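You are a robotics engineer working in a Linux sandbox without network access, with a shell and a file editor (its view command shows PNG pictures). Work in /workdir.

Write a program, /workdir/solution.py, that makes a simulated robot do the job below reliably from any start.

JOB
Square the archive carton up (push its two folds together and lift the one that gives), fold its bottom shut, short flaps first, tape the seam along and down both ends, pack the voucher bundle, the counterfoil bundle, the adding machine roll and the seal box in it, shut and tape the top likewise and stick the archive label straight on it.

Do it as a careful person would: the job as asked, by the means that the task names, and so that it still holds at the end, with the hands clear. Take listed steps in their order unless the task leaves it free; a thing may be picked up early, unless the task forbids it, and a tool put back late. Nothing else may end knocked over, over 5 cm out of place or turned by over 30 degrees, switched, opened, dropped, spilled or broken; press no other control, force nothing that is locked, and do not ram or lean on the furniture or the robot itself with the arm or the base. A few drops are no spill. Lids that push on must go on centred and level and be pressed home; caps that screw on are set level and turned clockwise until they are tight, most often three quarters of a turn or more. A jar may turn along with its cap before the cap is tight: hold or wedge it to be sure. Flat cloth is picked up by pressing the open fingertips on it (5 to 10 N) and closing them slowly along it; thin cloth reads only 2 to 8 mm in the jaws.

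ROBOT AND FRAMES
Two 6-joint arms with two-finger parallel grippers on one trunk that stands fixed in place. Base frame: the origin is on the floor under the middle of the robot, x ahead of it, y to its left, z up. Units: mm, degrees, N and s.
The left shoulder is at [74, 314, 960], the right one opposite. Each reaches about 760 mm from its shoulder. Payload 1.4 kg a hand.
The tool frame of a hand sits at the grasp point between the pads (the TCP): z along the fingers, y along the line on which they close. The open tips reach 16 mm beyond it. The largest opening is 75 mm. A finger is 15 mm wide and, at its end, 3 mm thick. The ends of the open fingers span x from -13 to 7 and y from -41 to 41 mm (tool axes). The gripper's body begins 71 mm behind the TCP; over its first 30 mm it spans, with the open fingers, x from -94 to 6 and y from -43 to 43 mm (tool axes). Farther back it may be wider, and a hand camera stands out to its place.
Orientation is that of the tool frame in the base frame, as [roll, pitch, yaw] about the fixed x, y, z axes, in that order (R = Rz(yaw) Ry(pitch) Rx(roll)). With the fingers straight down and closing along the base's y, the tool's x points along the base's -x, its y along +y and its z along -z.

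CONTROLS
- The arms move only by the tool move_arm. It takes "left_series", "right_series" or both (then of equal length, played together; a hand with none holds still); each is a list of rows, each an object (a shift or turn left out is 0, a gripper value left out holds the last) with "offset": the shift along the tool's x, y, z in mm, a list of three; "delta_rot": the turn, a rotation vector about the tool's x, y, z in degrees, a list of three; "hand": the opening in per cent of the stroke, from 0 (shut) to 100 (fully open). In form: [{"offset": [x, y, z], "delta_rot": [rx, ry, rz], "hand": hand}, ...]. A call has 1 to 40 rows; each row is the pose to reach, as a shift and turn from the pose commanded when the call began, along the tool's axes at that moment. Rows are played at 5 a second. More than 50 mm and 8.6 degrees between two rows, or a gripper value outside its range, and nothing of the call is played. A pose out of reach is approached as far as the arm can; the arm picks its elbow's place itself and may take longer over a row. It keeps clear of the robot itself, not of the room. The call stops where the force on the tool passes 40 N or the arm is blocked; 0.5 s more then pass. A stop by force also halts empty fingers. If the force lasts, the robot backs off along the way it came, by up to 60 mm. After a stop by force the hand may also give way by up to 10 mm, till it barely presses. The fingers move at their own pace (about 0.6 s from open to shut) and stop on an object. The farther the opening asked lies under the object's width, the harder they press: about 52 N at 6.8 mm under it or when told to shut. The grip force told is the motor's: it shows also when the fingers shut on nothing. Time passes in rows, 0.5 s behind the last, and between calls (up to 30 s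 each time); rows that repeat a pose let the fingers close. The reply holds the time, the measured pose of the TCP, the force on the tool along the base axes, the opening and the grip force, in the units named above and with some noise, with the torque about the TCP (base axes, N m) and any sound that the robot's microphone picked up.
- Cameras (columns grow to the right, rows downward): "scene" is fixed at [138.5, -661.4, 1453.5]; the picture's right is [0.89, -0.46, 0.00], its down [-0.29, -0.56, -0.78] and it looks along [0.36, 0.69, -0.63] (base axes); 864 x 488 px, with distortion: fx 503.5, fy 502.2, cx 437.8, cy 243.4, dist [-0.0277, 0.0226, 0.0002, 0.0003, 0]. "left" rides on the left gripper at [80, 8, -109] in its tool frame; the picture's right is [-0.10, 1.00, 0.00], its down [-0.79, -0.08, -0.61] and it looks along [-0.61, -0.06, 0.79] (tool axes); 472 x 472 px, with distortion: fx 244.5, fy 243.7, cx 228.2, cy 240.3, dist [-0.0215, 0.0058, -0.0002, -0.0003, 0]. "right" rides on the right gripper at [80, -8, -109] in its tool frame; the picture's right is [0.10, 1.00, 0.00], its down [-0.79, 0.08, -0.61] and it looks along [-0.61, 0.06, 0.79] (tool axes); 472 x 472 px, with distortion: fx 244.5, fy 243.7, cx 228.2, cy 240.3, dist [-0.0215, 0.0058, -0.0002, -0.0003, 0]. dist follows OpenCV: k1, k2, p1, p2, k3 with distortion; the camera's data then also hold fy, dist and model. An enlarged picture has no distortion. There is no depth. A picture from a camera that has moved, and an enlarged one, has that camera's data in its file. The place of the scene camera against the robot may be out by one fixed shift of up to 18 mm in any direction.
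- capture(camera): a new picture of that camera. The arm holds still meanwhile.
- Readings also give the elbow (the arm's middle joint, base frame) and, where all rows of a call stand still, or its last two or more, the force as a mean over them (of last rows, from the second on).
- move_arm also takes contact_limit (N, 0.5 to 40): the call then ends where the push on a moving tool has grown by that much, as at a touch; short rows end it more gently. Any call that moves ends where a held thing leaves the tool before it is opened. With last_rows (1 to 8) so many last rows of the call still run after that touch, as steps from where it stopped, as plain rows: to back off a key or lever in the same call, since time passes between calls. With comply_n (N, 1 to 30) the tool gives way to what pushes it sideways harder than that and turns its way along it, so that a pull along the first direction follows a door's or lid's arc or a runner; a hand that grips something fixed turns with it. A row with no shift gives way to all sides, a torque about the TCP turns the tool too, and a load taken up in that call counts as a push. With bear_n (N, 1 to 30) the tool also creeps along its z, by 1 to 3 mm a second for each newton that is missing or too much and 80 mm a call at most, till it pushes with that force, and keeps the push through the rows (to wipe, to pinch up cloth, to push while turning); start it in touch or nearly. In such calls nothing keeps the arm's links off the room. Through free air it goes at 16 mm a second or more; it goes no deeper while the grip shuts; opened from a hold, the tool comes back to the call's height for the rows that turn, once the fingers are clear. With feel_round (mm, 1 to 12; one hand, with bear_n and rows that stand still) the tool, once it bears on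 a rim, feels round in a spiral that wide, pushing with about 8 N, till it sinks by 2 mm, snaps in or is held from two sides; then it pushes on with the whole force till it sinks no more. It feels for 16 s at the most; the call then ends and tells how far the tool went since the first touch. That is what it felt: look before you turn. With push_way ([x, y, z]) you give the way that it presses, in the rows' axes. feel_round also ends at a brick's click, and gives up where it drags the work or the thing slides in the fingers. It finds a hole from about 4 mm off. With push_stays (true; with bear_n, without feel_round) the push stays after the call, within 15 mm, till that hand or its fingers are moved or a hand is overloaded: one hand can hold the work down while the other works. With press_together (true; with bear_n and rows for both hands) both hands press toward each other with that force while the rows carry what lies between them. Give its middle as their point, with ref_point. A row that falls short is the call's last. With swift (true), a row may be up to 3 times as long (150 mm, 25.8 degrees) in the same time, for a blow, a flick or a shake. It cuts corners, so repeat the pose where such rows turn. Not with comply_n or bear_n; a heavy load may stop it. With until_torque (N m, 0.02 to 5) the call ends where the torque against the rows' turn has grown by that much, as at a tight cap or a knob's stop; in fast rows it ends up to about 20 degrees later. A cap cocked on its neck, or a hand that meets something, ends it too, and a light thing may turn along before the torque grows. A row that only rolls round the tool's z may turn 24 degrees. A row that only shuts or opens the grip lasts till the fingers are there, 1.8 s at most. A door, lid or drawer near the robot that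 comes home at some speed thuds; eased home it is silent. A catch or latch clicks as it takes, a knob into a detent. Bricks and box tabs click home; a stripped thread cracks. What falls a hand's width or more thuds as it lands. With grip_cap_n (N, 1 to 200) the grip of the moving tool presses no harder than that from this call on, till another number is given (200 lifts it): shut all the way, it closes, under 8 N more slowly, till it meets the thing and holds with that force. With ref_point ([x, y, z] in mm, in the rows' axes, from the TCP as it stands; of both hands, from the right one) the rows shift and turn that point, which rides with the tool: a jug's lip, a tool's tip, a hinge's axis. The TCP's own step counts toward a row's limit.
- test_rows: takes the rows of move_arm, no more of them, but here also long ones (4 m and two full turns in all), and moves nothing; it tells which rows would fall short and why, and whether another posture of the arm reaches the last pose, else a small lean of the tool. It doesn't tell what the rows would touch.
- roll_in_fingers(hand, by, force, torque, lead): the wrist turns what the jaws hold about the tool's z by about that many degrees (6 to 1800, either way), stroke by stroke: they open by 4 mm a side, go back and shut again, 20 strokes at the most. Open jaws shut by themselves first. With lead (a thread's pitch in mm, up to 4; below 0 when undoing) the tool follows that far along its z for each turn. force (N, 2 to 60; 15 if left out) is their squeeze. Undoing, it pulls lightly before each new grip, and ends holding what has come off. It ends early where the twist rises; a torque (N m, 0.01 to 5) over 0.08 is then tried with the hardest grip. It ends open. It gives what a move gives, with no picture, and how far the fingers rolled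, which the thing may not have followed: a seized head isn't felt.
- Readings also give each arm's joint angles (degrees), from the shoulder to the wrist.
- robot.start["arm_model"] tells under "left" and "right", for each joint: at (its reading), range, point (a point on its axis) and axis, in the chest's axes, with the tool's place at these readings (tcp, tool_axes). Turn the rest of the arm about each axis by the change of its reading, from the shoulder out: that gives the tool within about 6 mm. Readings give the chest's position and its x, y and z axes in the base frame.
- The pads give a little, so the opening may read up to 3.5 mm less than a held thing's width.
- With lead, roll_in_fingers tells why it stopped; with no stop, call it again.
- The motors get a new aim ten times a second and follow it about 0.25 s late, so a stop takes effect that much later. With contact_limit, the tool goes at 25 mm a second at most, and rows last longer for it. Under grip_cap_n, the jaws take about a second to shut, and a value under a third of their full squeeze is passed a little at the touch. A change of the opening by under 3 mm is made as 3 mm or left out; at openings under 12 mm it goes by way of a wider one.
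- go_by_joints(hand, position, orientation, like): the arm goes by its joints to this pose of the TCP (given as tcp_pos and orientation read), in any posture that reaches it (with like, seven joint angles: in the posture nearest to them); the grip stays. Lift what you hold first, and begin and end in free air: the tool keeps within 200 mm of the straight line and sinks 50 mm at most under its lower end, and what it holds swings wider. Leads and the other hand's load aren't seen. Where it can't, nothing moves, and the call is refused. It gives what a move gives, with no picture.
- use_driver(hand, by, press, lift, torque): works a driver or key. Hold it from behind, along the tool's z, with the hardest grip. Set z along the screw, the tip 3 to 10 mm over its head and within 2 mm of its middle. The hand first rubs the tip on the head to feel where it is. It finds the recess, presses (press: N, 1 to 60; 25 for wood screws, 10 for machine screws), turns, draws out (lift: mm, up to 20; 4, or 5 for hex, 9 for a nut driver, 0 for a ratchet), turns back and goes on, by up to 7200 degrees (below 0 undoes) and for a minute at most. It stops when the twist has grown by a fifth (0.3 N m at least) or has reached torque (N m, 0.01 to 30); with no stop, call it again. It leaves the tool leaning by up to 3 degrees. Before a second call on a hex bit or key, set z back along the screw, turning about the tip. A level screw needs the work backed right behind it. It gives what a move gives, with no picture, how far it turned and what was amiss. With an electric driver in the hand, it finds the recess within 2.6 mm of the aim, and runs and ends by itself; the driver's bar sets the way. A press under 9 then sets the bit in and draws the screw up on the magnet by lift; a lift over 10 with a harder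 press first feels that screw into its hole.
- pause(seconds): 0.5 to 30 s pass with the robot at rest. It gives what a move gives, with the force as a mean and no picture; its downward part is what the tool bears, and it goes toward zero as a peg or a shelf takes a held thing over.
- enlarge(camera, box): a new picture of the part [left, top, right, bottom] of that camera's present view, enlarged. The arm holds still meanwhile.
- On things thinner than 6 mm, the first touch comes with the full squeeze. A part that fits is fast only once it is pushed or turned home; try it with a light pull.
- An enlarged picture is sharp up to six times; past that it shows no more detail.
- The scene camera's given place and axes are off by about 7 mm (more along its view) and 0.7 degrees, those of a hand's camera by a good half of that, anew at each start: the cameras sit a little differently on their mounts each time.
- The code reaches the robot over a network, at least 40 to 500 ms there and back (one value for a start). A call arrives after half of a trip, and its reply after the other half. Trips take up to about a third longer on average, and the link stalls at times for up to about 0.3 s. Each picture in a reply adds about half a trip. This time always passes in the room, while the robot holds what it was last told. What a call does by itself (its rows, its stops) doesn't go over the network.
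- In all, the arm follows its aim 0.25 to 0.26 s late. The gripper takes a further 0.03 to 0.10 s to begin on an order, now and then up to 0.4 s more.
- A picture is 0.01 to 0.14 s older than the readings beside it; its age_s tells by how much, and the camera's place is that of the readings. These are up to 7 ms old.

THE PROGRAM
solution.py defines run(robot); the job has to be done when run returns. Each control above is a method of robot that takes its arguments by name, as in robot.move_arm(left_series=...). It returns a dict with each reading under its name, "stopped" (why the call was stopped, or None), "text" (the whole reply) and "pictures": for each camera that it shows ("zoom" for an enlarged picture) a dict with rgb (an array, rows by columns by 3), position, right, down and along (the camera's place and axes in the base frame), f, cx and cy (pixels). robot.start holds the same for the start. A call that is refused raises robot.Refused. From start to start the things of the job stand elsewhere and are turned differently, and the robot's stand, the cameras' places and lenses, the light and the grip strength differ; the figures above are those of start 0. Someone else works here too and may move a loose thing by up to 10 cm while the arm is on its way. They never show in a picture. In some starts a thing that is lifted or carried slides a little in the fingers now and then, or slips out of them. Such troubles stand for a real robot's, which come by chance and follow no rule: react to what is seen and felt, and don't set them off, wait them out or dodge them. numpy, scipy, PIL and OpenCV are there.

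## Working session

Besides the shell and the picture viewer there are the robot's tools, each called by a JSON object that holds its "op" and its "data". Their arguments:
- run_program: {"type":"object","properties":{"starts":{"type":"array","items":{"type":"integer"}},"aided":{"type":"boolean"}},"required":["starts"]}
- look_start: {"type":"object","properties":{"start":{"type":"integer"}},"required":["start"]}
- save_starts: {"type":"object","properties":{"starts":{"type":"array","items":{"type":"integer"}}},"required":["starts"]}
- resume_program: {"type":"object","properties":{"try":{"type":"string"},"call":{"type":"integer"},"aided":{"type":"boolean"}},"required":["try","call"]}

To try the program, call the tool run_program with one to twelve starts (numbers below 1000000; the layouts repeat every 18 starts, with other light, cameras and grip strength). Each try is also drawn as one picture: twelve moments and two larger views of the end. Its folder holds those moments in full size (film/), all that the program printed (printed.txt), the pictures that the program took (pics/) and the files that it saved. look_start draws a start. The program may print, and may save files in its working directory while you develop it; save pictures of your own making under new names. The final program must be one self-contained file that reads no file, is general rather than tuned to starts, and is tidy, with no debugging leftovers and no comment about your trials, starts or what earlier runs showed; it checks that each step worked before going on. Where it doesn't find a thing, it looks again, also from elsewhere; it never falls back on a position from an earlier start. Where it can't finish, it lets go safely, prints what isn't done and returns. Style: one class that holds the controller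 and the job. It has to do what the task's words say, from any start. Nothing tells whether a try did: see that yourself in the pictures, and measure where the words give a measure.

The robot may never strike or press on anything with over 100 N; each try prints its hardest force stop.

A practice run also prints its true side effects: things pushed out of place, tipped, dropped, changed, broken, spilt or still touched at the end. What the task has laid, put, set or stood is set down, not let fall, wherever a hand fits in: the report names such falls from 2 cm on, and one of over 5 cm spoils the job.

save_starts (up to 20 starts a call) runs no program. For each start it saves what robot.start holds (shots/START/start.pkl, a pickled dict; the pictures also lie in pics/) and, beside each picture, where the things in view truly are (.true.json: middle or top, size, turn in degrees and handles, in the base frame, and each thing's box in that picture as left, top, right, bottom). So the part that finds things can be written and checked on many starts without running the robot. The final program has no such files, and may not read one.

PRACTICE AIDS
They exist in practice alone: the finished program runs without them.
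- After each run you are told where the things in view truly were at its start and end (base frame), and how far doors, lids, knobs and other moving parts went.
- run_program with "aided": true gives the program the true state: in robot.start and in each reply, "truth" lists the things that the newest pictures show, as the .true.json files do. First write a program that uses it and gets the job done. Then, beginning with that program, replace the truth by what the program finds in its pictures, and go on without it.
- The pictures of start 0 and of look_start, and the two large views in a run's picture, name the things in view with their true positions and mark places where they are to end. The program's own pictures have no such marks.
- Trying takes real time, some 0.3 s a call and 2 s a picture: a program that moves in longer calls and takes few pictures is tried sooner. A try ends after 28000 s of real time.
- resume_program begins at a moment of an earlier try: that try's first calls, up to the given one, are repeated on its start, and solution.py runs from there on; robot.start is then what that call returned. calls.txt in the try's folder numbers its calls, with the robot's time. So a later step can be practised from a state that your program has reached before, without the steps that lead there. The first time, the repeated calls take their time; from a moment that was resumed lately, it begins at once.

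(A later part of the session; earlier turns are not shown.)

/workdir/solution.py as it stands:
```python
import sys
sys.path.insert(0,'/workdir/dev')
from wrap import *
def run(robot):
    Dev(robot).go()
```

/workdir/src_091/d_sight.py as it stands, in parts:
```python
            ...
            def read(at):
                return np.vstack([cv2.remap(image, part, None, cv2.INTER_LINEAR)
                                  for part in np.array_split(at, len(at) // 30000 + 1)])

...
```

```bash
cd /workdir; ls; wc -l src/*.py; cat dev/build.sh
```

```text
all_scenes.png
dev
pics
runs
sheet.png
shots
solution.py
src
src_084
src_085
src_091
src_094
src_096
src_097
start0
  192 src/a_head.py
  101 src/a_shapes.py
  420 src/b_motion.py
  113 src/c_calibration.py
  156 src/d_sight.py
  209 src/e_erect.py
  204 src/f_fold.py
  209 src/g_tape.py
    3 src/z_tail.py
 1607 total
#!/bin/bash
cat /workdir/src/[a-z]_*.py > /workdir/dev/job.py
```

```bash
cd /workdir; cat src/g_tape.py
```

```text
    # ------------------------------------------------------------------ taping and labelling

    def gun_in_hand(self, before):
        """The gun's pose in the tool frame, by how the hand's camera sees its roll; it may turn and slide there."""
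        shot, tool = self.capture('right'), self.where('right')
        fits = [self.locate([shot], GUN_SHAPE[:2], tool @ pose(rot(y=turn)) @ before, 9, 0) for turn in range(-20, 7)]
        gun, score = max(fits, key=lambda fit: fit[1])
        return inverse(tool) @ gun if score > .3 else before

    def take_gun(self):
        """Lift the gun by its handle. One that has slipped out and lies close to the feeder is slid home first."""
        arm, to_tool = self.arms['right'], inverse(GUN_GRASP)
        for slid in (False, True):
            tool = self.hover('gun', 'right', 25, lambda p: p @ GUN_GRASP, 42, 75)
            home = self.places.get('gun home', self.places['gun'])
            shift = (home @ GUN_GRASP - tool)[:3, 3]
            if slid or shift[0] < 6:
                break
            self.slide('gun', 'right', (-125, 58, 24), shift, 8)
        self.grasp('gun', 'right', tool, [22])
        self.places.update({'gun': home, 'gun home': home, 'gun in hand': self.gun_in_hand(to_tool)})
        arm.load = Load('gun', np.c_[apply(to_tool, GUN_BALLS[:, :3]), GUN_BALLS[:, 3]], 3.9,
                        apply(to_tool, (-125, 45, 0)), to_tool[:3, 3], home @ GUN_GRASP)
        self.move(right=[shifted(tool, z=40), turned(shifted(tool, -10, 0, 130), (0, -25, 0))], speed=100)

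    def lay_tape(self):
        """Roll the tape up the right end, along the seam and down the left end, while the left hand holds the flaps."""
        lid = self.places['carton'] @ frame(z=LID)
        axes, wall, top, end, grasp = lid[:3, :3], 1, 2, 122, GUN_GRASP

        def gun(y, z, lean):
            return lid @ pose(rot(x=-lean) @ facing((-1, 0, 0), (0, 0, -1)), (0, y, z)) @ grasp

        def roll(y, z, lean, push=(0, 0), on=None, firm=True):
            if firm:
                self.firm('right', None if on is None else axes[:, on])
            self.move(right=gun(y, z, lean), speed=40, spin=20, least=3, push={'right': axes @ (0, *push)})
            return (inverse(lid) @ self.where('right') @ inverse(grasp))[1:3, 3]

        def straddle(z):
            return lid @ pose(leaning(-90, 32), (0, 65, z), (2, 0, 14))

        def aside(z):
            return lid @ pose(leaning(-152, 48, -75), (58, 40, z), TIP)

        self.travel(right=gun(-165, -18, -8))
        self.travel(straddle(75), opening={'left': 60})
        self.move(straddle(32), speed=60, push={'left': (0, 0, -3)})
        self.move(straddle(2), speed=40, push={'left': (0, 0, -15)})

        grasp = grasp @ self.places['gun in hand'] @ inverse(self.gun_in_hand(self.places['gun in hand']))
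        self.arms['right'].load = self.arms['right'].load._replace(rest=self.places['gun'] @ grasp)
        roll(-end - 18, -46, -8)
        roll(-end - 10, -46, -8)
        roll(-end, -46, -8, (1.5, 0))
        lid = lid @ frame(y=np.clip(roll(-end, -45, -8, (5.5, 0), wall)[0] + end, -10, 10))
        for z in (-32, -19, -6):
            roll(-end, z, -8, (5.5, 0), wall)
        roll(-end, -4, -8, (.5, 0), firm=False)
        roll(-end - 2, 18, -4, firm=False)
        roll(-105.5, 19, 0)
        roll(-104.5, 12.5, 0, (0, -1.5))
        roll(-103.5, 12.5, 0, (0, -7), top)
        for y in (-72, -42, -12):
            roll(y, 12.5, 0, (1, -7), top)

        self.move([shifted(self.goal('left'), *axes @ (20, 20, 30)), aside(25)], push=FREE, opening=SHUT)
        self.move(aside(1), speed=50, push={'left': (0, 0, -2)})
        self.press({'left': (0, 0, -15)})
        for y, lean in ((18, 3), (48, 8), (76, 18), (88, 32), (95, 47), (101, 47), (105.5, 47)):
            roll(y, 12.5, lean, (0, -7), top)
        roll(107.5, 12.5, 47, (0, -1), firm=False)
        for out in (0, 6, 12, 18):
            if roll(end + out, -8, 47, (0, -.5), firm=False)[1] < -4.5:
                break
        roll(end + 2, -10, 47, (-2, 0), firm=False)
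        for z, lean in ((-11, 47), (-23, 49), (-35, 52), (-46, 52)):
            roll(end + 2, z, lean, (-6, 0), wall)
        roll(end + 2, -46, 38, (-3, 0), wall)
        roll(end + 4, -46, 30, (-1, 0), wall)
        roll(end + 30, -30, 30, firm=False)
        roll(end + 40, 70, 25)
        self.move([aside(16), shifted(aside(70), y=40)], push=FREE)

    def tape_marks(self):
        """For each of the latest views, how much spots of the seam differ from the card beside them; nan if unseen."""
        carton, across = self.places['carton'], np.linspace(-12, 12, 5)

        def mark(shot, spot, normal):
            rows = [apply(carton, spot + np.outer(across + x, (1, 0, 0))) for x in (0, -50, 50)]
            pixels = project(shot, rows).astype(np.float32)
            rgb, free = (cv2.remap(image, pixels, None, cv2.INTER_LINEAR) for image in (shot.rgb, shot.free))
            if not free.all() or unit(shot.pose[:3, 3] - rows[0][2]) @ carton[:3, :3] @ normal < .2:
                return np.nan
            seam, *sides = np.log(np.median(rgb + 1., axis=1))
            return abs(seam - np.mean(sides, axis=0)).max()

        return [[mark(shot, (0, y + shift, LID), (0, 0, 1)) for y in np.linspace(-97, 97, 6)]
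                + [mark(shot, (0, side * 113, LID - 29 + shift), (0, side, 0)) for side in (-1, 1)]
                for shot in self.latest for shift in (-5, 5)]

    def tape(self, bottom):
        """Turn the carton so that both hands reach the seam, tape it, and check the tape from two sides."""
        def covered(marks):
            return not (np.fmax.reduce(marks) < .15).any()

        shapes = tube_shape(TAPED, bottom), tube_shape(FOLDED, bottom)
        for _ in range(4):
            self.swivel(59)
            self.persist(self.take_gun)
            self.attempt(self.lay_tape)
            self.persist(self.put_back, 'right')
            self.find('carton', [(shape, self.places['carton']) for shape in shapes])
            marks = self.tape_marks()
            if covered(marks):
                self.shapes['carton'] = shapes[0]
                self.swivel(0)
                if covered(marks + self.tape_marks()):
                    return
        raise RuntimeError('the tape does not cover the seam')

    def tape_bottom(self):
        self.tape(OPEN)

    def tape_top(self):
        self.tape(TAPED)

    def laying(self, y, z):
        """The pose that holds the label's near end at (y, z) from its seat, with the label hanging toward the left."""
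        label = pose(rot(z=90) @ rot(y=40), (0, y, z), (-57, 0, 0))
        return self.places['carton'] @ LABEL_SEAT @ label @ inverse(self.places['label in hand'])

    def take_label(self, depth):
        """Lift the label's free end, pinch it, bring it over the carton and see how it hangs in the fingers."""
        def pinch(p, swing):
            return p @ pose(leaning(0, 45, 90) @ rot(y=swing), (depth - 55, 0, -2), (0, 0, 4))

        swing = self.best((0, 8, -8, 16, -16, 24, -24), lambda swing: self.strain(
            'right', [backed(pinch(self.places['label'], swing), back) for back in (35, 0)], -99))
        self.hover('label', 'right', 10, lambda p: pinch(p, swing), 22, 50)
        tool = pinch(self.locate(self.latest[:1], LABEL_SHAPE, self.places['label'], 16, 3, 14)[0], swing)
        self.move(right=[backed(tool, 35), tool], speed=50)
        self.firm('right')
        self.move(right=[tool, shifted(tool, 4, 0, 15), shifted(tool, 10, 0, 29)], speed=30, least=2)
        self.grip('right', 0)
        del self.obstacles['label']
        self.move(right=[shifted(tool, 14, 0, 70), shifted(tool, 14, 0, 130)], speed=50)
        held = inverse(pinch(frame(), swing)) @ pose(rot(y=55), (depth - 55, 0, -2), (depth - 58, 0, 0))
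        self.places['label in hand'] = held
        for attempt in range(3):
            view = self.viewpoints(['left'], apply(self.places['carton'] @ LABEL_SEAT, (0, 0, 40)), 260, attempt)
            self.travel(view['left'], self.laying(-30, 110), {'left': 0})
            label, score = self.locate([self.capture('left')], LABEL_SHAPE, self.where('right') @ held, 20, 25)
            if score > .55:
                self.places['label in hand'] = inverse(self.where('right')) @ label
                return
        raise RuntimeError('the label is not in the fingers')

    def stick_label(self):
        """Lay the label beside the seam from its free end on, and press it down."""
        seat = self.places['carton'] @ LABEL_SEAT

        def dab(*places):
            for y in places:
                above, on = (seat @ pose(leaning(-80, 28), (0, y, z), TIP) for z in (14, 0))
                self.move([shifted(self.goal('left'), z=14), above, on], speed=60, push=FREE)
                self.press({'left': (0, 0, -7)})

        if not any(self.attempt(self.take_label, depth) for depth in (0, 4, -3, 7)):
            raise RuntimeError('the label does not come off the feeder')
        for way in (((-31, 100),), ((-31, 88),), ((-31, 74), (-39, 58), (-48, 38), (-54, 22), (-56, 15))):
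            self.firm('right')
            self.move(right=[self.laying(*at) for at in way], speed=30)
        self.move(right=self.laying(-56, 17), push={'right': (0, 0, -.1)})
        self.travel(seat @ pose(leaning(-80, 28), (0, 46, 30), TIP))
        dab(46, 24, 2)
        self.grip('right', 11)
        self.move(right=self.laying(-86, 24), speed=20, push=FREE)
        self.move(right=self.laying(-125, 75), speed=80)
        dab(-22, -44)
        self.move(shifted(self.goal('left'), z=40), speed=60, push=FREE)
        aim = seat @ frame(z=2, yaw=90)
        self.find('label', [(LABEL_SHAPE, aim)], HANDS, 20)
        if (apart(aim, self.places['label']) > (25, 7)).any():
            raise RuntimeError('the label does not sit straight')

    # ------------------------------------------------------------------ the job

    def steps(self):
        return (('look round', self.look_round), ('square the carton up', self.square_up),
                ('stand it on its top', self.stand_tube), ('fold its bottom shut', self.fold_bottom),
                ('tape its bottom', self.tape_bottom), ('turn it over', self.turn_over), ('pack the goods', self.pack),
                ('fold its top shut', self.fold_top), ('tape its top', self.tape_top),
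                ('stick the label on', self.stick_label))

    def run(self):
        steps = self.steps()
        for i, (name, step) in enumerate(steps):
            try:
                step()
            except (RuntimeError, self.robot.Refused) as trouble:
                print(f'Could not {name}: {trouble}. Not done:', ', '.join(name for name, _ in steps[i:]))
                self.let_go()
                break
        for hand in HANDS:
            self.attempt(self.put_back, hand)
        any(self.attempt(self.travel, PARKED, PARKED) for _ in range(2))
```

```bash
cd /workdir; bash dev/build.sh; cp dev/job.py solution.py; python -c "import ast;ast.parse(open('solution.py').read())"; awk 'length>120' solution.py | wc -l; grep -n "open(\|print(\|import " solution.py
```

```text
0
6:import itertools
7:from collections import namedtuple
8:from contextlib import suppress
9:from types import SimpleNamespace
11:import cv2
12:import numpy as np
13:from scipy.ndimage import map_coordinates
14:from scipy.spatial.distance import cdist
15:from scipy.spatial.transform import Rotation
995:            print(f'Trouble: {trouble}')
1598:                print(f'Could not {name}: {trouble}. Not done:', ', '.join(name for name, _ in steps[i:]))
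```

{"op": "run_program", "data": {"starts": [176,177,178,179,180,181,182,183,184,185,186,187], "aided": false}}

```text
start 176: the program ran to its end; ended at 905 s after 465 calls; force stops 0; side effects: none; picture: runs/098_start176/film.png
truly, at the start (base frame, mm): archive carton middle [392.0, -55.0, 752.0], turned -88.0 degrees; voucher bundle middle [399.0, 183.0, 776.0], turned -90.0 degrees; archive carton inside top [352.0, -56.0, 828.0], turned -88.0 degrees; counterfoil bundle middle [597.0, 183.0, 774.0], turned -90.0 degrees; adding machine roll middle [497.0, 227.0, 781.0], turned -90.0 degrees; seal box middle [498.0, 139.0, 777.0], turned -90.0 degrees; archive label middle [346.0, -442.0, 837.0], turned -90.0 degrees; archive carton front bottom flap middle [308.0, -58.0, 752.0], turned to 0.0 degrees (shut 90.0, open 0.0); archive carton left bottom flap middle [310.0, -23.0, 758.0], turned to 0.0 degrees (shut 90.0, open 0.0); archive carton back bottom flap middle [314.0, -208.0, 761.0], turned to 0.0 degrees (shut 90.0, open 0.0); archive carton left wall middle [390.0, -20.0, 758.0], turned to 2.0 degrees (shut 90.0, open 0.0); archive carton back wall middle [398.0, -204.0, 761.0], turned to 178.0 degrees (shut 90.0, open 0.0); archive carton right bottom flap middle [320.0, -243.0, 754.0], turned to -0.0 degrees (shut 90.0, open 0.0); archive carton right wall middle [400.0, -240.0, 754.0], turned to 2.0 degrees (shut 90.0, open 0.0); archive carton front top flap middle [475.0, -51.0, 752.0], turned to 0.0 degrees (shut 90.0, open 0.0); archive carton left top flap middle [470.0, -16.0, 758.0], turned to 0.0 degrees (shut 90.0, open 0.0)
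truly, at the end (base frame, mm): archive carton middle [521.0, -47.0, 797.0], turned -93.0 degrees; archive label middle [478.0, -47.0, 846.0], turned -2.0 degrees; label feeder middle [372.0, -442.0, 799.0], turned -90.0 degrees; tape board middle [428.0, -512.0, 764.0], turned -90.0 degrees; red tape gun middle [489.0, -519.0, 791.0], turned -91.0 degrees; archive carton right wall middle [439.0, -159.0, 797.0], turned to 87.4 degrees (shut 90.0, open 0.0); archive carton right top flap middle [439.0, -120.0, 839.0], turned to 90.2 degrees (shut 90.0, open 0.0); goods board middle [501.0, 183.0, 764.0], turned -90.0 degrees; archive carton right bottom flap middle [439.0, -120.0, 755.0], turned to 89.7 degrees (shut 90.0, open 0.0); archive carton back top flap middle [405.0, -48.0, 843.0], turned to 90.2 degrees (shut 90.0, open 0.0); archive carton left wall middle [449.0, 65.0, 797.0], turned to 87.4 degrees (shut 90.0, open 0.0); archive carton back wall middle [367.0, -47.0, 797.0], turned to 92.6 degrees (shut 90.0, open 0.0); archive carton front top flap middle [483.0, -45.0, 843.0], turned to 90.2 degrees (shut 90.0, open 0.0); archive carton left top flap middle [449.0, 27.0, 839.0], turned to 89.9 degrees (shut 90.0, open 0.0); carton leaflet middle [708.0, -186.0, 883.0], turned -90.0 degrees; stationery drawer middle [414.0, -100.0, 637.0], slid to 0.0 (shut 0.0, open 270.0)
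truly, parts that move: archive carton front bottom flap turns from 90 (shut) to 0 (open) degrees: 0 at the start, -1.6 to 90.4 on the way, 90 at the end; archive carton left bottom flap turns from 90 (shut) to 0 (open) degrees: 0 at the start, 0 to 163.1 on the way, 89.7 at the end; archive carton back bottom flap turns from 90 (shut) to 0 (open) degrees: 0 at the start, -6.9 to 90.3 on the way, 90 at the end; archive carton left wall turns from 90 (shut) to 0 (open) degrees: 2 at the start, 2 to 135 on the way, 87.4 at the end; archive carton back wall turns from 90 (shut) to 0 (open) degrees: 178 at the start, 45 to 178 on the way, 92.6 at the end; archive carton right bottom flap turns from 90 (shut) to 0 (open) degrees: -0 at the start, -0 to 161.2 on the way, 89.7 at the end; archive carton right wall turns from 90 (shut) to 0 (open) degrees: 2 at the start, 2 to 135 on the way, 87.4 at the end; archive carton front top flap turns from 90 (shut) to 0 (open) degrees: 0 at the start, -7.2 to 90.3 on the way, 90.2 at the end

start 177: the program ran to its end; ended at 679 s after 397 calls; force stops 0; side effects: none; picture: runs/098_start177/film.png
truly, at the start (base frame, mm): archive carton middle [500.0, 95.0, 752.0], turned -71.0 degrees; voucher bundle middle [469.0, 326.0, 776.0], turned -93.0 degrees; archive carton inside top [462.0, 82.0, 828.0], turned -71.0 degrees; counterfoil bundle middle [666.0, 316.0, 774.0], turned -93.0 degrees; adding machine roll middle [570.0, 365.0, 781.0], turned -93.0 degrees; seal box middle [565.0, 277.0, 777.0], turned -93.0 degrees; archive label middle [443.0, -292.0, 837.0], turned -91.0 degrees; archive carton front bottom flap middle [421.0, 67.0, 752.0], turned to 0.0 degrees (shut 90.0, open 0.0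); archive carton left bottom flap middle [413.0, 102.0, 758.0], turned to 0.0 degrees (shut 90.0, open 0.0); archive carton back bottom flap middle [469.0, -74.0, 761.0], turned to 0.0 degrees (shut 90.0, open 0.0); archive carton left wall middle [488.0, 128.0, 758.0], turned to 2.0 degrees (shut 90.0, open 0.0); archive carton right bottom flap middle [484.0, -106.0, 754.0], turned to -0.0 degrees (shut 90.0, open 0.0); archive carton back wall middle [549.0, -47.0, 761.0], turned to 178.0 degrees (shut 90.0, open 0.0); archive carton left top flap middle [564.0, 154.0, 758.0], turned to 0.0 degrees (shut 90.0, open 0.0); goods board middle [570.0, 321.0, 764.0], turned -93.0 degrees; label feeder middle [469.0, -292.0, 799.0], turned -91.0 degrees
truly, at the end (base frame, mm): archive carton middle [420.0, -57.0, 871.0], turned -33.0 degrees; voucher bundle middle [469.0, 326.0, 776.0], turned -93.0 degrees; archive carton inside top [461.0, 8.0, 911.0], turned -33.0 degrees; counterfoil bundle middle [666.0, 316.0, 774.0], turned -93.0 degrees; adding machine roll middle [570.0, 365.0, 781.0], turned -93.0 degrees; seal box middle [565.0, 277.0, 777.0], turned -93.0 degrees; archive label middle [443.0, -292.0, 837.0], turned -91.0 degrees; label feeder middle [469.0, -292.0, 799.0], turned -91.0 degrees; tape board middle [524.0, -363.0, 764.0], turned -91.0 degrees; red tape gun middle [603.0, -372.0, 795.0], turned -92.0 degrees; goods board middle [570.0, 321.0, 764.0], turned -93.0 degrees; archive carton left wall middle [364.0, 69.0, 871.0], turned to 92.1 degrees (shut 90.0, open 0.0); archive carton left bottom flap middle [397.0, 50.0, 912.0], turned to 92.1 degrees (shut 90.0, open 0.0); archive carton left top flap middle [364.0, 69.0, 792.0], turned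 to -0.0 degrees (shut 90.0, open 0.0); archive carton back wall middle [498.0, 75.0, 871.0], turned to 87.9 degrees (shut 90.0, open 0.0); archive carton back bottom flap middle [477.0, 43.0, 917.0], turned to 90.4 degrees (shut 90.0, open 0.0)
truly, parts that move: archive carton front bottom flap turns from 90 (shut) to 0 (open) degrees: 0 at the start, 0 to 90.4 on the way, 90.3 at the end; archive carton left bottom flap turns from 90 (shut) to 0 (open) degrees: 0 at the start, 0 to 163.6 on the way, 92.1 at the end; archive carton back bottom flap turns from 90 (shut) to 0 (open) degrees: 0 at the start, -7 to 90.4 on the way, 90.4 at the end; archive carton left wall turns from 90 (shut) to 0 (open) degrees: 2 at the start, 2 to 135 on the way, 92.1 at the end; archive carton right bottom flap turns from 90 (shut) to 0 (open) degrees: -0 at the start, -0 to 161.9 on the way, 91.2 at the end; archive carton back wall turns from 90 (shut) to 0 (open) degrees: 178 at the start, 45 to 178 on the way, 87.9 at the end; archive carton left top flap turns from 90 (shut) to 0 (open) degrees: 0 at the start, 0 to 0 on the way, -0 at the end; archive carton front top flap turns from 90 (shut) to 0 (open) degrees: 0 at the start, -1.1 to 2 on the way, 0.9 at the end
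Could not tape its bottom: the tape does not cover the seam. Not done: tape its bottom, turn it over, pack the goods, fold its top shut, tape its top, stick the label on

start 178: the program ran to its end; ended at 826 s after 454 calls; force stops 0; side effects: none; picture: runs/098_start178/film.png
truly, at the start (base frame, mm): archive carton middle [480.0, -10.0, 752.0], turned -90.0 degrees; voucher bundle middle [394.0, 282.0, 776.0], turned -99.0 degrees; archive carton inside top [440.0, -10.0, 828.0], turned -90.0 degrees; counterfoil bundle middle [590.0, 251.0, 774.0], turned -99.0 degrees; adding machine roll middle [499.0, 310.0, 781.0], turned -99.0 degrees; seal box middle [485.0, 223.0, 777.0], turned -99.0 degrees; archive label middle [413.0, -400.0, 837.0], turned -90.0 degrees; label feeder middle [439.0, -400.0, 799.0], turned -90.0 degrees; tape board middle [495.0, -470.0, 764.0], turned -90.0 degrees; red tape gun middle [559.0, -472.0, 791.0], turned -90.0 degrees; archive carton right bottom flap middle [400.0, -195.0, 754.0], turned to -0.0 degrees (shut 90.0, open 0.0); archive carton back bottom flap middle [396.0, -160.0, 761.0], turned to 0.0 degrees (shut 90.0, open 0.0); goods board middle [495.0, 266.0, 764.0], turned -99.0 degrees; archive carton back wall middle [480.0, -160.0, 761.0], turned to 178.0 degrees (shut 90.0, open 0.0)
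truly, at the end (base frame, mm): archive carton middle [527.0, -33.0, 797.0], turned -92.0 degrees; archive label middle [485.0, -31.0, 846.0], turned -2.0 degrees; label feeder middle [440.0, -400.0, 799.0], turned -90.0 degrees; tape board middle [495.0, -470.0, 764.0], turned -90.0 degrees; goods board middle [495.0, 266.0, 764.0], turned -99.0 degrees; red tape gun middle [557.0, -474.0, 791.0], turned -90.0 degrees; archive carton right wall middle [447.0, -146.0, 797.0], turned to 87.4 degrees (shut 90.0, open 0.0); archive carton right top flap middle [446.0, -107.0, 839.0], turned to 90.2 degrees (shut 90.0, open 0.0); archive carton left wall middle [455.0, 78.0, 797.0], turned to 87.4 degrees (shut 90.0, open 0.0); archive carton back top flap middle [412.0, -36.0, 843.0], turned to 90.2 degrees (shut 90.0, open 0.0); archive carton left top flap middle [455.0, 40.0, 839.0], turned to 90.0 degrees (shut 90.0, open 0.0); archive carton back wall middle [374.0, -34.0, 797.0], turned to 92.6 degrees (shut 90.0, open 0.0); archive carton front top flap middle [489.0, -32.0, 843.0], turned to 90.3 degrees (shut 90.0, open 0.0)
truly, parts that move: archive carton right bottom flap turns from 90 (shut) to 0 (open) degrees: -0 at the start, -0 to 162.7 on the way, 89.8 at the end; archive carton back bottom flap turns from 90 (shut) to 0 (open) degrees: 0 at the start, -6.6 to 90.4 on the way, 90 at the end; archive carton back wall turns from 90 (shut) to 0 (open) degrees: 178 at the start, 45 to 178 on the way, 92.6 at the end; archive carton left bottom flap turns from 90 (shut) to 0 (open) degrees: 0 at the start, 0 to 162.7 on the way, 89.7 at the end; archive carton front bottom flap turns from 90 (shut) to 0 (open) degrees: 0 at the start, 0 to 90.4 on the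 way, 90 at the end; archive carton left wall turns from 90 (shut) to 0 (open) degrees: 2 at the start, 2 to 135 on the way, 87.4 at the end; archive carton back top flap turns from 90 (shut) to 0 (open) degrees: 0 at the start, 0 to 90.3 on the way, 90.2 at the end; archive carton right wall turns from 90 (shut) to 0 (open) degrees: 2 at the start, 2 to 135 on the way, 87.4 at the end

start 179: the program ran to its end; ended at 862 s after 478 calls; force stops 0; side effects: none; picture: runs/098_start179/film.png
truly, at the start (base frame, mm): archive carton middle [447.0, 141.0, 752.0], turned -70.0 degrees; voucher bundle middle [389.0, 392.0, 776.0], turned -87.0 degrees; archive carton inside top [409.0, 128.0, 828.0], turned -70.0 degrees; counterfoil bundle middle [587.0, 401.0, 774.0], turned -87.0 degrees; adding machine roll middle [486.0, 441.0, 781.0], turned -87.0 degrees; seal box middle [490.0, 353.0, 777.0], turned -87.0 degrees; archive label middle [402.0, -287.0, 837.0], turned -89.0 degrees; archive carton back bottom flap middle [418.0, -28.0, 761.0], turned to 0.0 degrees (shut 90.0, open 0.0); archive carton front bottom flap middle [368.0, 113.0, 752.0], turned to 0.0 degrees (shut 90.0, open 0.0); archive carton left bottom flap middle [360.0, 147.0, 758.0], turned to 0.0 degrees (shut 90.0, open 0.0); archive carton right bottom flap middle [433.0, -60.0, 754.0], turned to -0.0 degrees (shut 90.0, open 0.0); archive carton back wall middle [497.0, 0.0, 761.0], turned to 178.0 degrees (shut 90.0, open 0.0); archive carton left wall middle [435.0, 174.0, 758.0], turned to 2.0 degrees (shut 90.0, open 0.0); archive carton right wall middle [509.0, -34.0, 754.0], turned to 2.0 degrees (shut 90.0, open 0.0); archive carton back top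 flap middle [576.0, 28.0, 761.0], turned to 0.0 degrees (shut 90.0, open 0.0); label feeder middle [428.0, -286.0, 799.0], turned -89.0 degrees
truly, at the end (base frame, mm): archive carton middle [501.0, 35.0, 797.0], turned -35.0 degrees; adding machine roll middle [471.0, 5.0, 804.0], turned 149.0 degrees; archive label middle [402.0, -287.0, 837.0], turned -89.0 degrees; label feeder middle [428.0, -286.0, 799.0], turned -89.0 degrees; tape board middle [485.0, -355.0, 764.0], turned -89.0 degrees; goods board middle [491.0, 397.0, 764.0], turned -87.0 degrees; red tape gun middle [549.0, -333.0, 819.0], turned -67.0 degrees; archive carton back wall middle [419.0, -95.0, 797.0], turned to 92.5 degrees (shut 90.0, open 0.0); archive carton back top flap middle [436.0, -70.0, 867.0], turned to 51.1 degrees (shut 90.0, open 0.0); archive carton right top flap middle [520.0, -73.0, 839.0], turned to 89.8 degrees (shut 90.0, open 0.0); archive carton left wall middle [368.0, 33.0, 797.0], turned to 87.5 degrees (shut 90.0, open 0.0); archive carton left top flap middle [400.0, 13.0, 840.0], turned to 88.7 degrees (shut 90.0, open 0.0); archive carton back bottom flap middle [441.0, -64.0, 752.0], turned to 90.1 degrees (shut 90.0, open 0.0); archive carton right wall middle [552.0, -93.0, 797.0], turned to 87.5 degrees (shut 90.0, open 0.0); archive carton front top flap middle [484.0, 11.0, 867.0], turned to 50.8 degrees (shut 90.0, open 0.0); stationery drawer middle [464.0, 100.0, 637.0], slid to 0.0 (shut 0.0, open 270.0)
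truly, parts that move: archive carton back bottom flap turns from 90 (shut) to 0 (open) degrees: 0 at the start, -8.5 to 90.4 on the way, 90.1 at the end; archive carton front bottom flap turns from 90 (shut) to 0 (open) degrees: 0 at the start, 0 to 90.4 on the way, 90.1 at the end; archive carton left bottom flap turns from 90 (shut) to 0 (open) degrees: 0 at the start, 0 to 163.1 on the way, 89.8 at the end; archive carton right bottom flap turns from 90 (shut) to 0 (open) degrees: -0 at the start, -0 to 160.9 on the way, 89.8 at the end; archive carton back wall turns from 90 (shut) to 0 (open) degrees: 178 at the start, 45 to 178 on the way, 92.5 at the end; archive carton left wall turns from 90 (shut) to 0 (open) degrees: 2 at the start, 2 to 135 on the way, 87.5 at the end; archive carton right wall turns from 90 (shut) to 0 (open) degrees: 2 at the start, 2 to 135 on the way, 87.5 at the end; archive carton back top flap turns from 90 (shut) to 0 (open) degrees: 0 at the start, 0 to 90.3 on the way, 51.1 at the end
Trouble: stopped in row 7 (right hand): the held thing left the tool; the commanded pose is now the measured one
Trouble: the gun is not to be seen
Trouble: the gun is not to be seen
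Could not tape its top: the gun is not to be seen. Not done: tape its top, stick the label on

start 180: the program ran to its end; ended at 854 s after 455 calls; force stops 0; side effects: archive carton back top is still touched; picture: runs/098_start180/film.png
truly, at the start (base frame, mm): voucher bundle middle [446.0, 282.0, 776.0], turned -93.0 degrees; archive carton inside top [461.0, 65.0, 828.0], turned -114.0 degrees; counterfoil bundle middle [643.0, 273.0, 774.0], turned -93.0 degrees; adding machine roll middle [546.0, 322.0, 781.0], turned -93.0 degrees; seal box middle [542.0, 234.0, 777.0], turned -93.0 degrees; archive label middle [403.0, -369.0, 837.0], turned -90.0 degrees; archive carton back bottom flap middle [359.0, -53.0, 761.0], turned to 0.0 degrees (shut 90.0, open 0.0); archive carton right bottom flap middle [348.0, -87.0, 754.0], turned to -0.0 degrees (shut 90.0, open 0.0); archive carton back wall middle [435.0, -88.0, 761.0], turned to 178.0 degrees (shut 90.0, open 0.0); archive carton right wall middle [421.0, -120.0, 754.0], turned to 2.0 degrees (shut 90.0, open 0.0); archive carton front bottom flap middle [421.0, 83.0, 752.0], turned to 0.0 degrees (shut 90.0, open 0.0); archive carton left bottom flap middle [439.0, 113.0, 758.0], turned to 0.0 degrees (shut 90.0, open 0.0); goods board middle [547.0, 278.0, 764.0], turned -93.0 degrees; archive carton back top flap middle [512.0, -123.0, 761.0], turned to 0.0 degrees (shut 90.0, open 0.0); archive carton right top flap middle [493.0, -153.0, 754.0], turned to -0.0 degrees (shut 90.0, open 0.0); archive carton left wall middle [512.0, 80.0, 758.0], turned to 2.0 degrees (shut 90.0, open 0.0)
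truly, at the end (base frame, mm): archive carton middle [298.0, 174.0, 794.0], turned -10.0 degrees; voucher bundle middle [284.0, 139.0, 763.0], turned -11.0 degrees; archive label middle [403.0, -369.0, 837.0], turned -90.0 degrees; label feeder middle [429.0, -369.0, 799.0], turned -90.0 degrees; tape board middle [485.0, -439.0, 764.0], turned -90.0 degrees; archive carton front top flap middle [274.0, 149.0, 864.0], turned to 42.7 degrees (shut 90.0, open 0.0); red tape gun middle [550.0, -472.0, 791.0], turned -88.0 degrees; goods board middle [547.0, 278.0, 764.0], turned -93.0 degrees; archive carton right top flap middle [347.0, 84.0, 853.0], turned to 88.6 degrees (shut 90.0, open 0.0); archive carton left top flap middle [208.0, 112.0, 814.0], turned to 88.5 degrees (shut 90.0, open 0.0); archive carton right wall middle [395.0, 79.0, 822.0], turned to 87.4 degrees (shut 90.0, open 0.0); archive carton back top flap middle [264.0, 48.0, 861.0], turned to 44.3 degrees (shut 90.0, open 0.0); archive carton back bottom flap middle [298.0, 59.0, 747.0], turned to 90.0 degrees (shut 90.0, open 0.0); archive carton back wall middle [280.0, 22.0, 789.0], turned to 92.6 degrees (shut 90.0, open 0.0)
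truly, parts that move: archive carton back bottom flap turns from 90 (shut) to 0 (open) degrees: 0 at the start, -7.7 to 90.3 on the way, 90 at the end; archive carton right bottom flap turns from 90 (shut) to 0 (open) degrees: -0 at the start, -0 to 158.6 on the way, 89.7 at the end; archive carton back wall turns from 90 (shut) to 0 (open) degrees: 178 at the start, 45 to 178 on the way, 92.6 at the end; archive carton right wall turns from 90 (shut) to 0 (open) degrees: 2 at the start, 2 to 135 on the way, 87.4 at the end; archive carton front bottom flap turns from 90 (shut) to 0 (open) degrees: 0 at the start, 0 to 90.3 on the way, 90 at the end; archive carton left bottom flap turns from 90 (shut) to 0 (open) degrees: 0 at the start, 0 to 160.1 on the way, 89.7 at the end; archive carton back top flap turns from 90 (shut) to 0 (open) degrees: 0 at the start, 0 to 90.3 on the way, 44.3 at the end; archive carton right top flap turns from 90 (shut) to 0 (open) degrees: -0 at the start, -0 to 156.7 on the way, 88.6 at the end
Trouble: stopped in row 4 (left hand): the held thing left the tool; the commanded pose is now the measured one
Trouble: stopped in row 6 (right hand): the arm was blocked; the commanded pose is now the measured one
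Could not tape its top: the carton is not to be seen. Not done: tape its top, stick the label on

start 181: the program ran to its end; ended at 947 s after 469 calls; force stops 0; side effects: none; picture: runs/098_start181/film.png
truly, at the start (base frame, mm): archive carton middle [472.0, -55.0, 752.0], turned -85.0 degrees; voucher bundle middle [394.0, 182.0, 776.0], turned -87.0 degrees; archive carton inside top [432.0, -59.0, 828.0], turned -85.0 degrees; counterfoil bundle middle [592.0, 191.0, 774.0], turned -87.0 degrees; adding machine roll middle [491.0, 230.0, 781.0], turned -87.0 degrees; seal box middle [495.0, 143.0, 777.0], turned -87.0 degrees; archive label middle [397.0, -451.0, 837.0], turned -86.0 degrees; archive carton front bottom flap middle [388.0, -62.0, 752.0], turned to 0.0 degrees (shut 90.0, open 0.0); archive carton back bottom flap middle [400.0, -212.0, 761.0], turned to 0.0 degrees (shut 90.0, open 0.0); archive carton left bottom flap middle [389.0, -27.0, 758.0], turned to 0.0 degrees (shut 90.0, open 0.0); archive carton right bottom flap middle [407.0, -246.0, 754.0], turned to -0.0 degrees (shut 90.0, open 0.0); archive carton left wall middle [469.0, -20.0, 758.0], turned to 2.0 degrees (shut 90.0, open 0.0); archive carton back wall middle [484.0, -205.0, 761.0], turned to 178.0 degrees (shut 90.0, open 0.0); archive carton right wall middle [486.0, -240.0, 754.0], turned to 2.0 degrees (shut 90.0, open 0.0); archive carton front top flap middle [555.0, -49.0, 752.0], turned to 0.0 degrees (shut 90.0, open 0.0); archive carton left top flap middle [548.0, -14.0, 758.0], turned to 0.0 degrees (shut 90.0, open 0.0)
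truly, at the end (base frame, mm): archive carton middle [526.0, -50.0, 797.0], turned -92.0 degrees; archive label middle [481.0, -46.0, 845.0], turned -2.0 degrees; label feeder middle [423.0, -450.0, 799.0], turned -86.0 degrees; archive carton right wall middle [445.0, -162.0, 797.0], turned to 87.4 degrees (shut 90.0, open 0.0); tape board middle [484.0, -516.0, 764.0], turned -86.0 degrees; archive carton right top flap middle [445.0, -124.0, 839.0], turned to 90.0 degrees (shut 90.0, open 0.0); goods board middle [496.0, 187.0, 764.0], turned -87.0 degrees; red tape gun middle [549.0, -512.0, 791.0], turned -86.0 degrees; archive carton right bottom flap middle [445.0, -124.0, 755.0], turned to 89.7 degrees (shut 90.0, open 0.0); archive carton back top flap middle [410.0, -52.0, 843.0], turned to 90.2 degrees (shut 90.0, open 0.0); archive carton back wall middle [372.0, -51.0, 797.0], turned to 92.6 degrees (shut 90.0, open 0.0); archive carton left wall middle [453.0, 62.0, 797.0], turned to 87.4 degrees (shut 90.0, open 0.0); archive carton front top flap middle [487.0, -48.0, 843.0], turned to 90.3 degrees (shut 90.0, open 0.0); archive carton left top flap middle [453.0, 23.0, 839.0], turned to 89.9 degrees (shut 90.0, open 0.0); stationery drawer middle [464.0, -100.0, 637.0], slid to 0.0 (shut 0.0, open 270.0)
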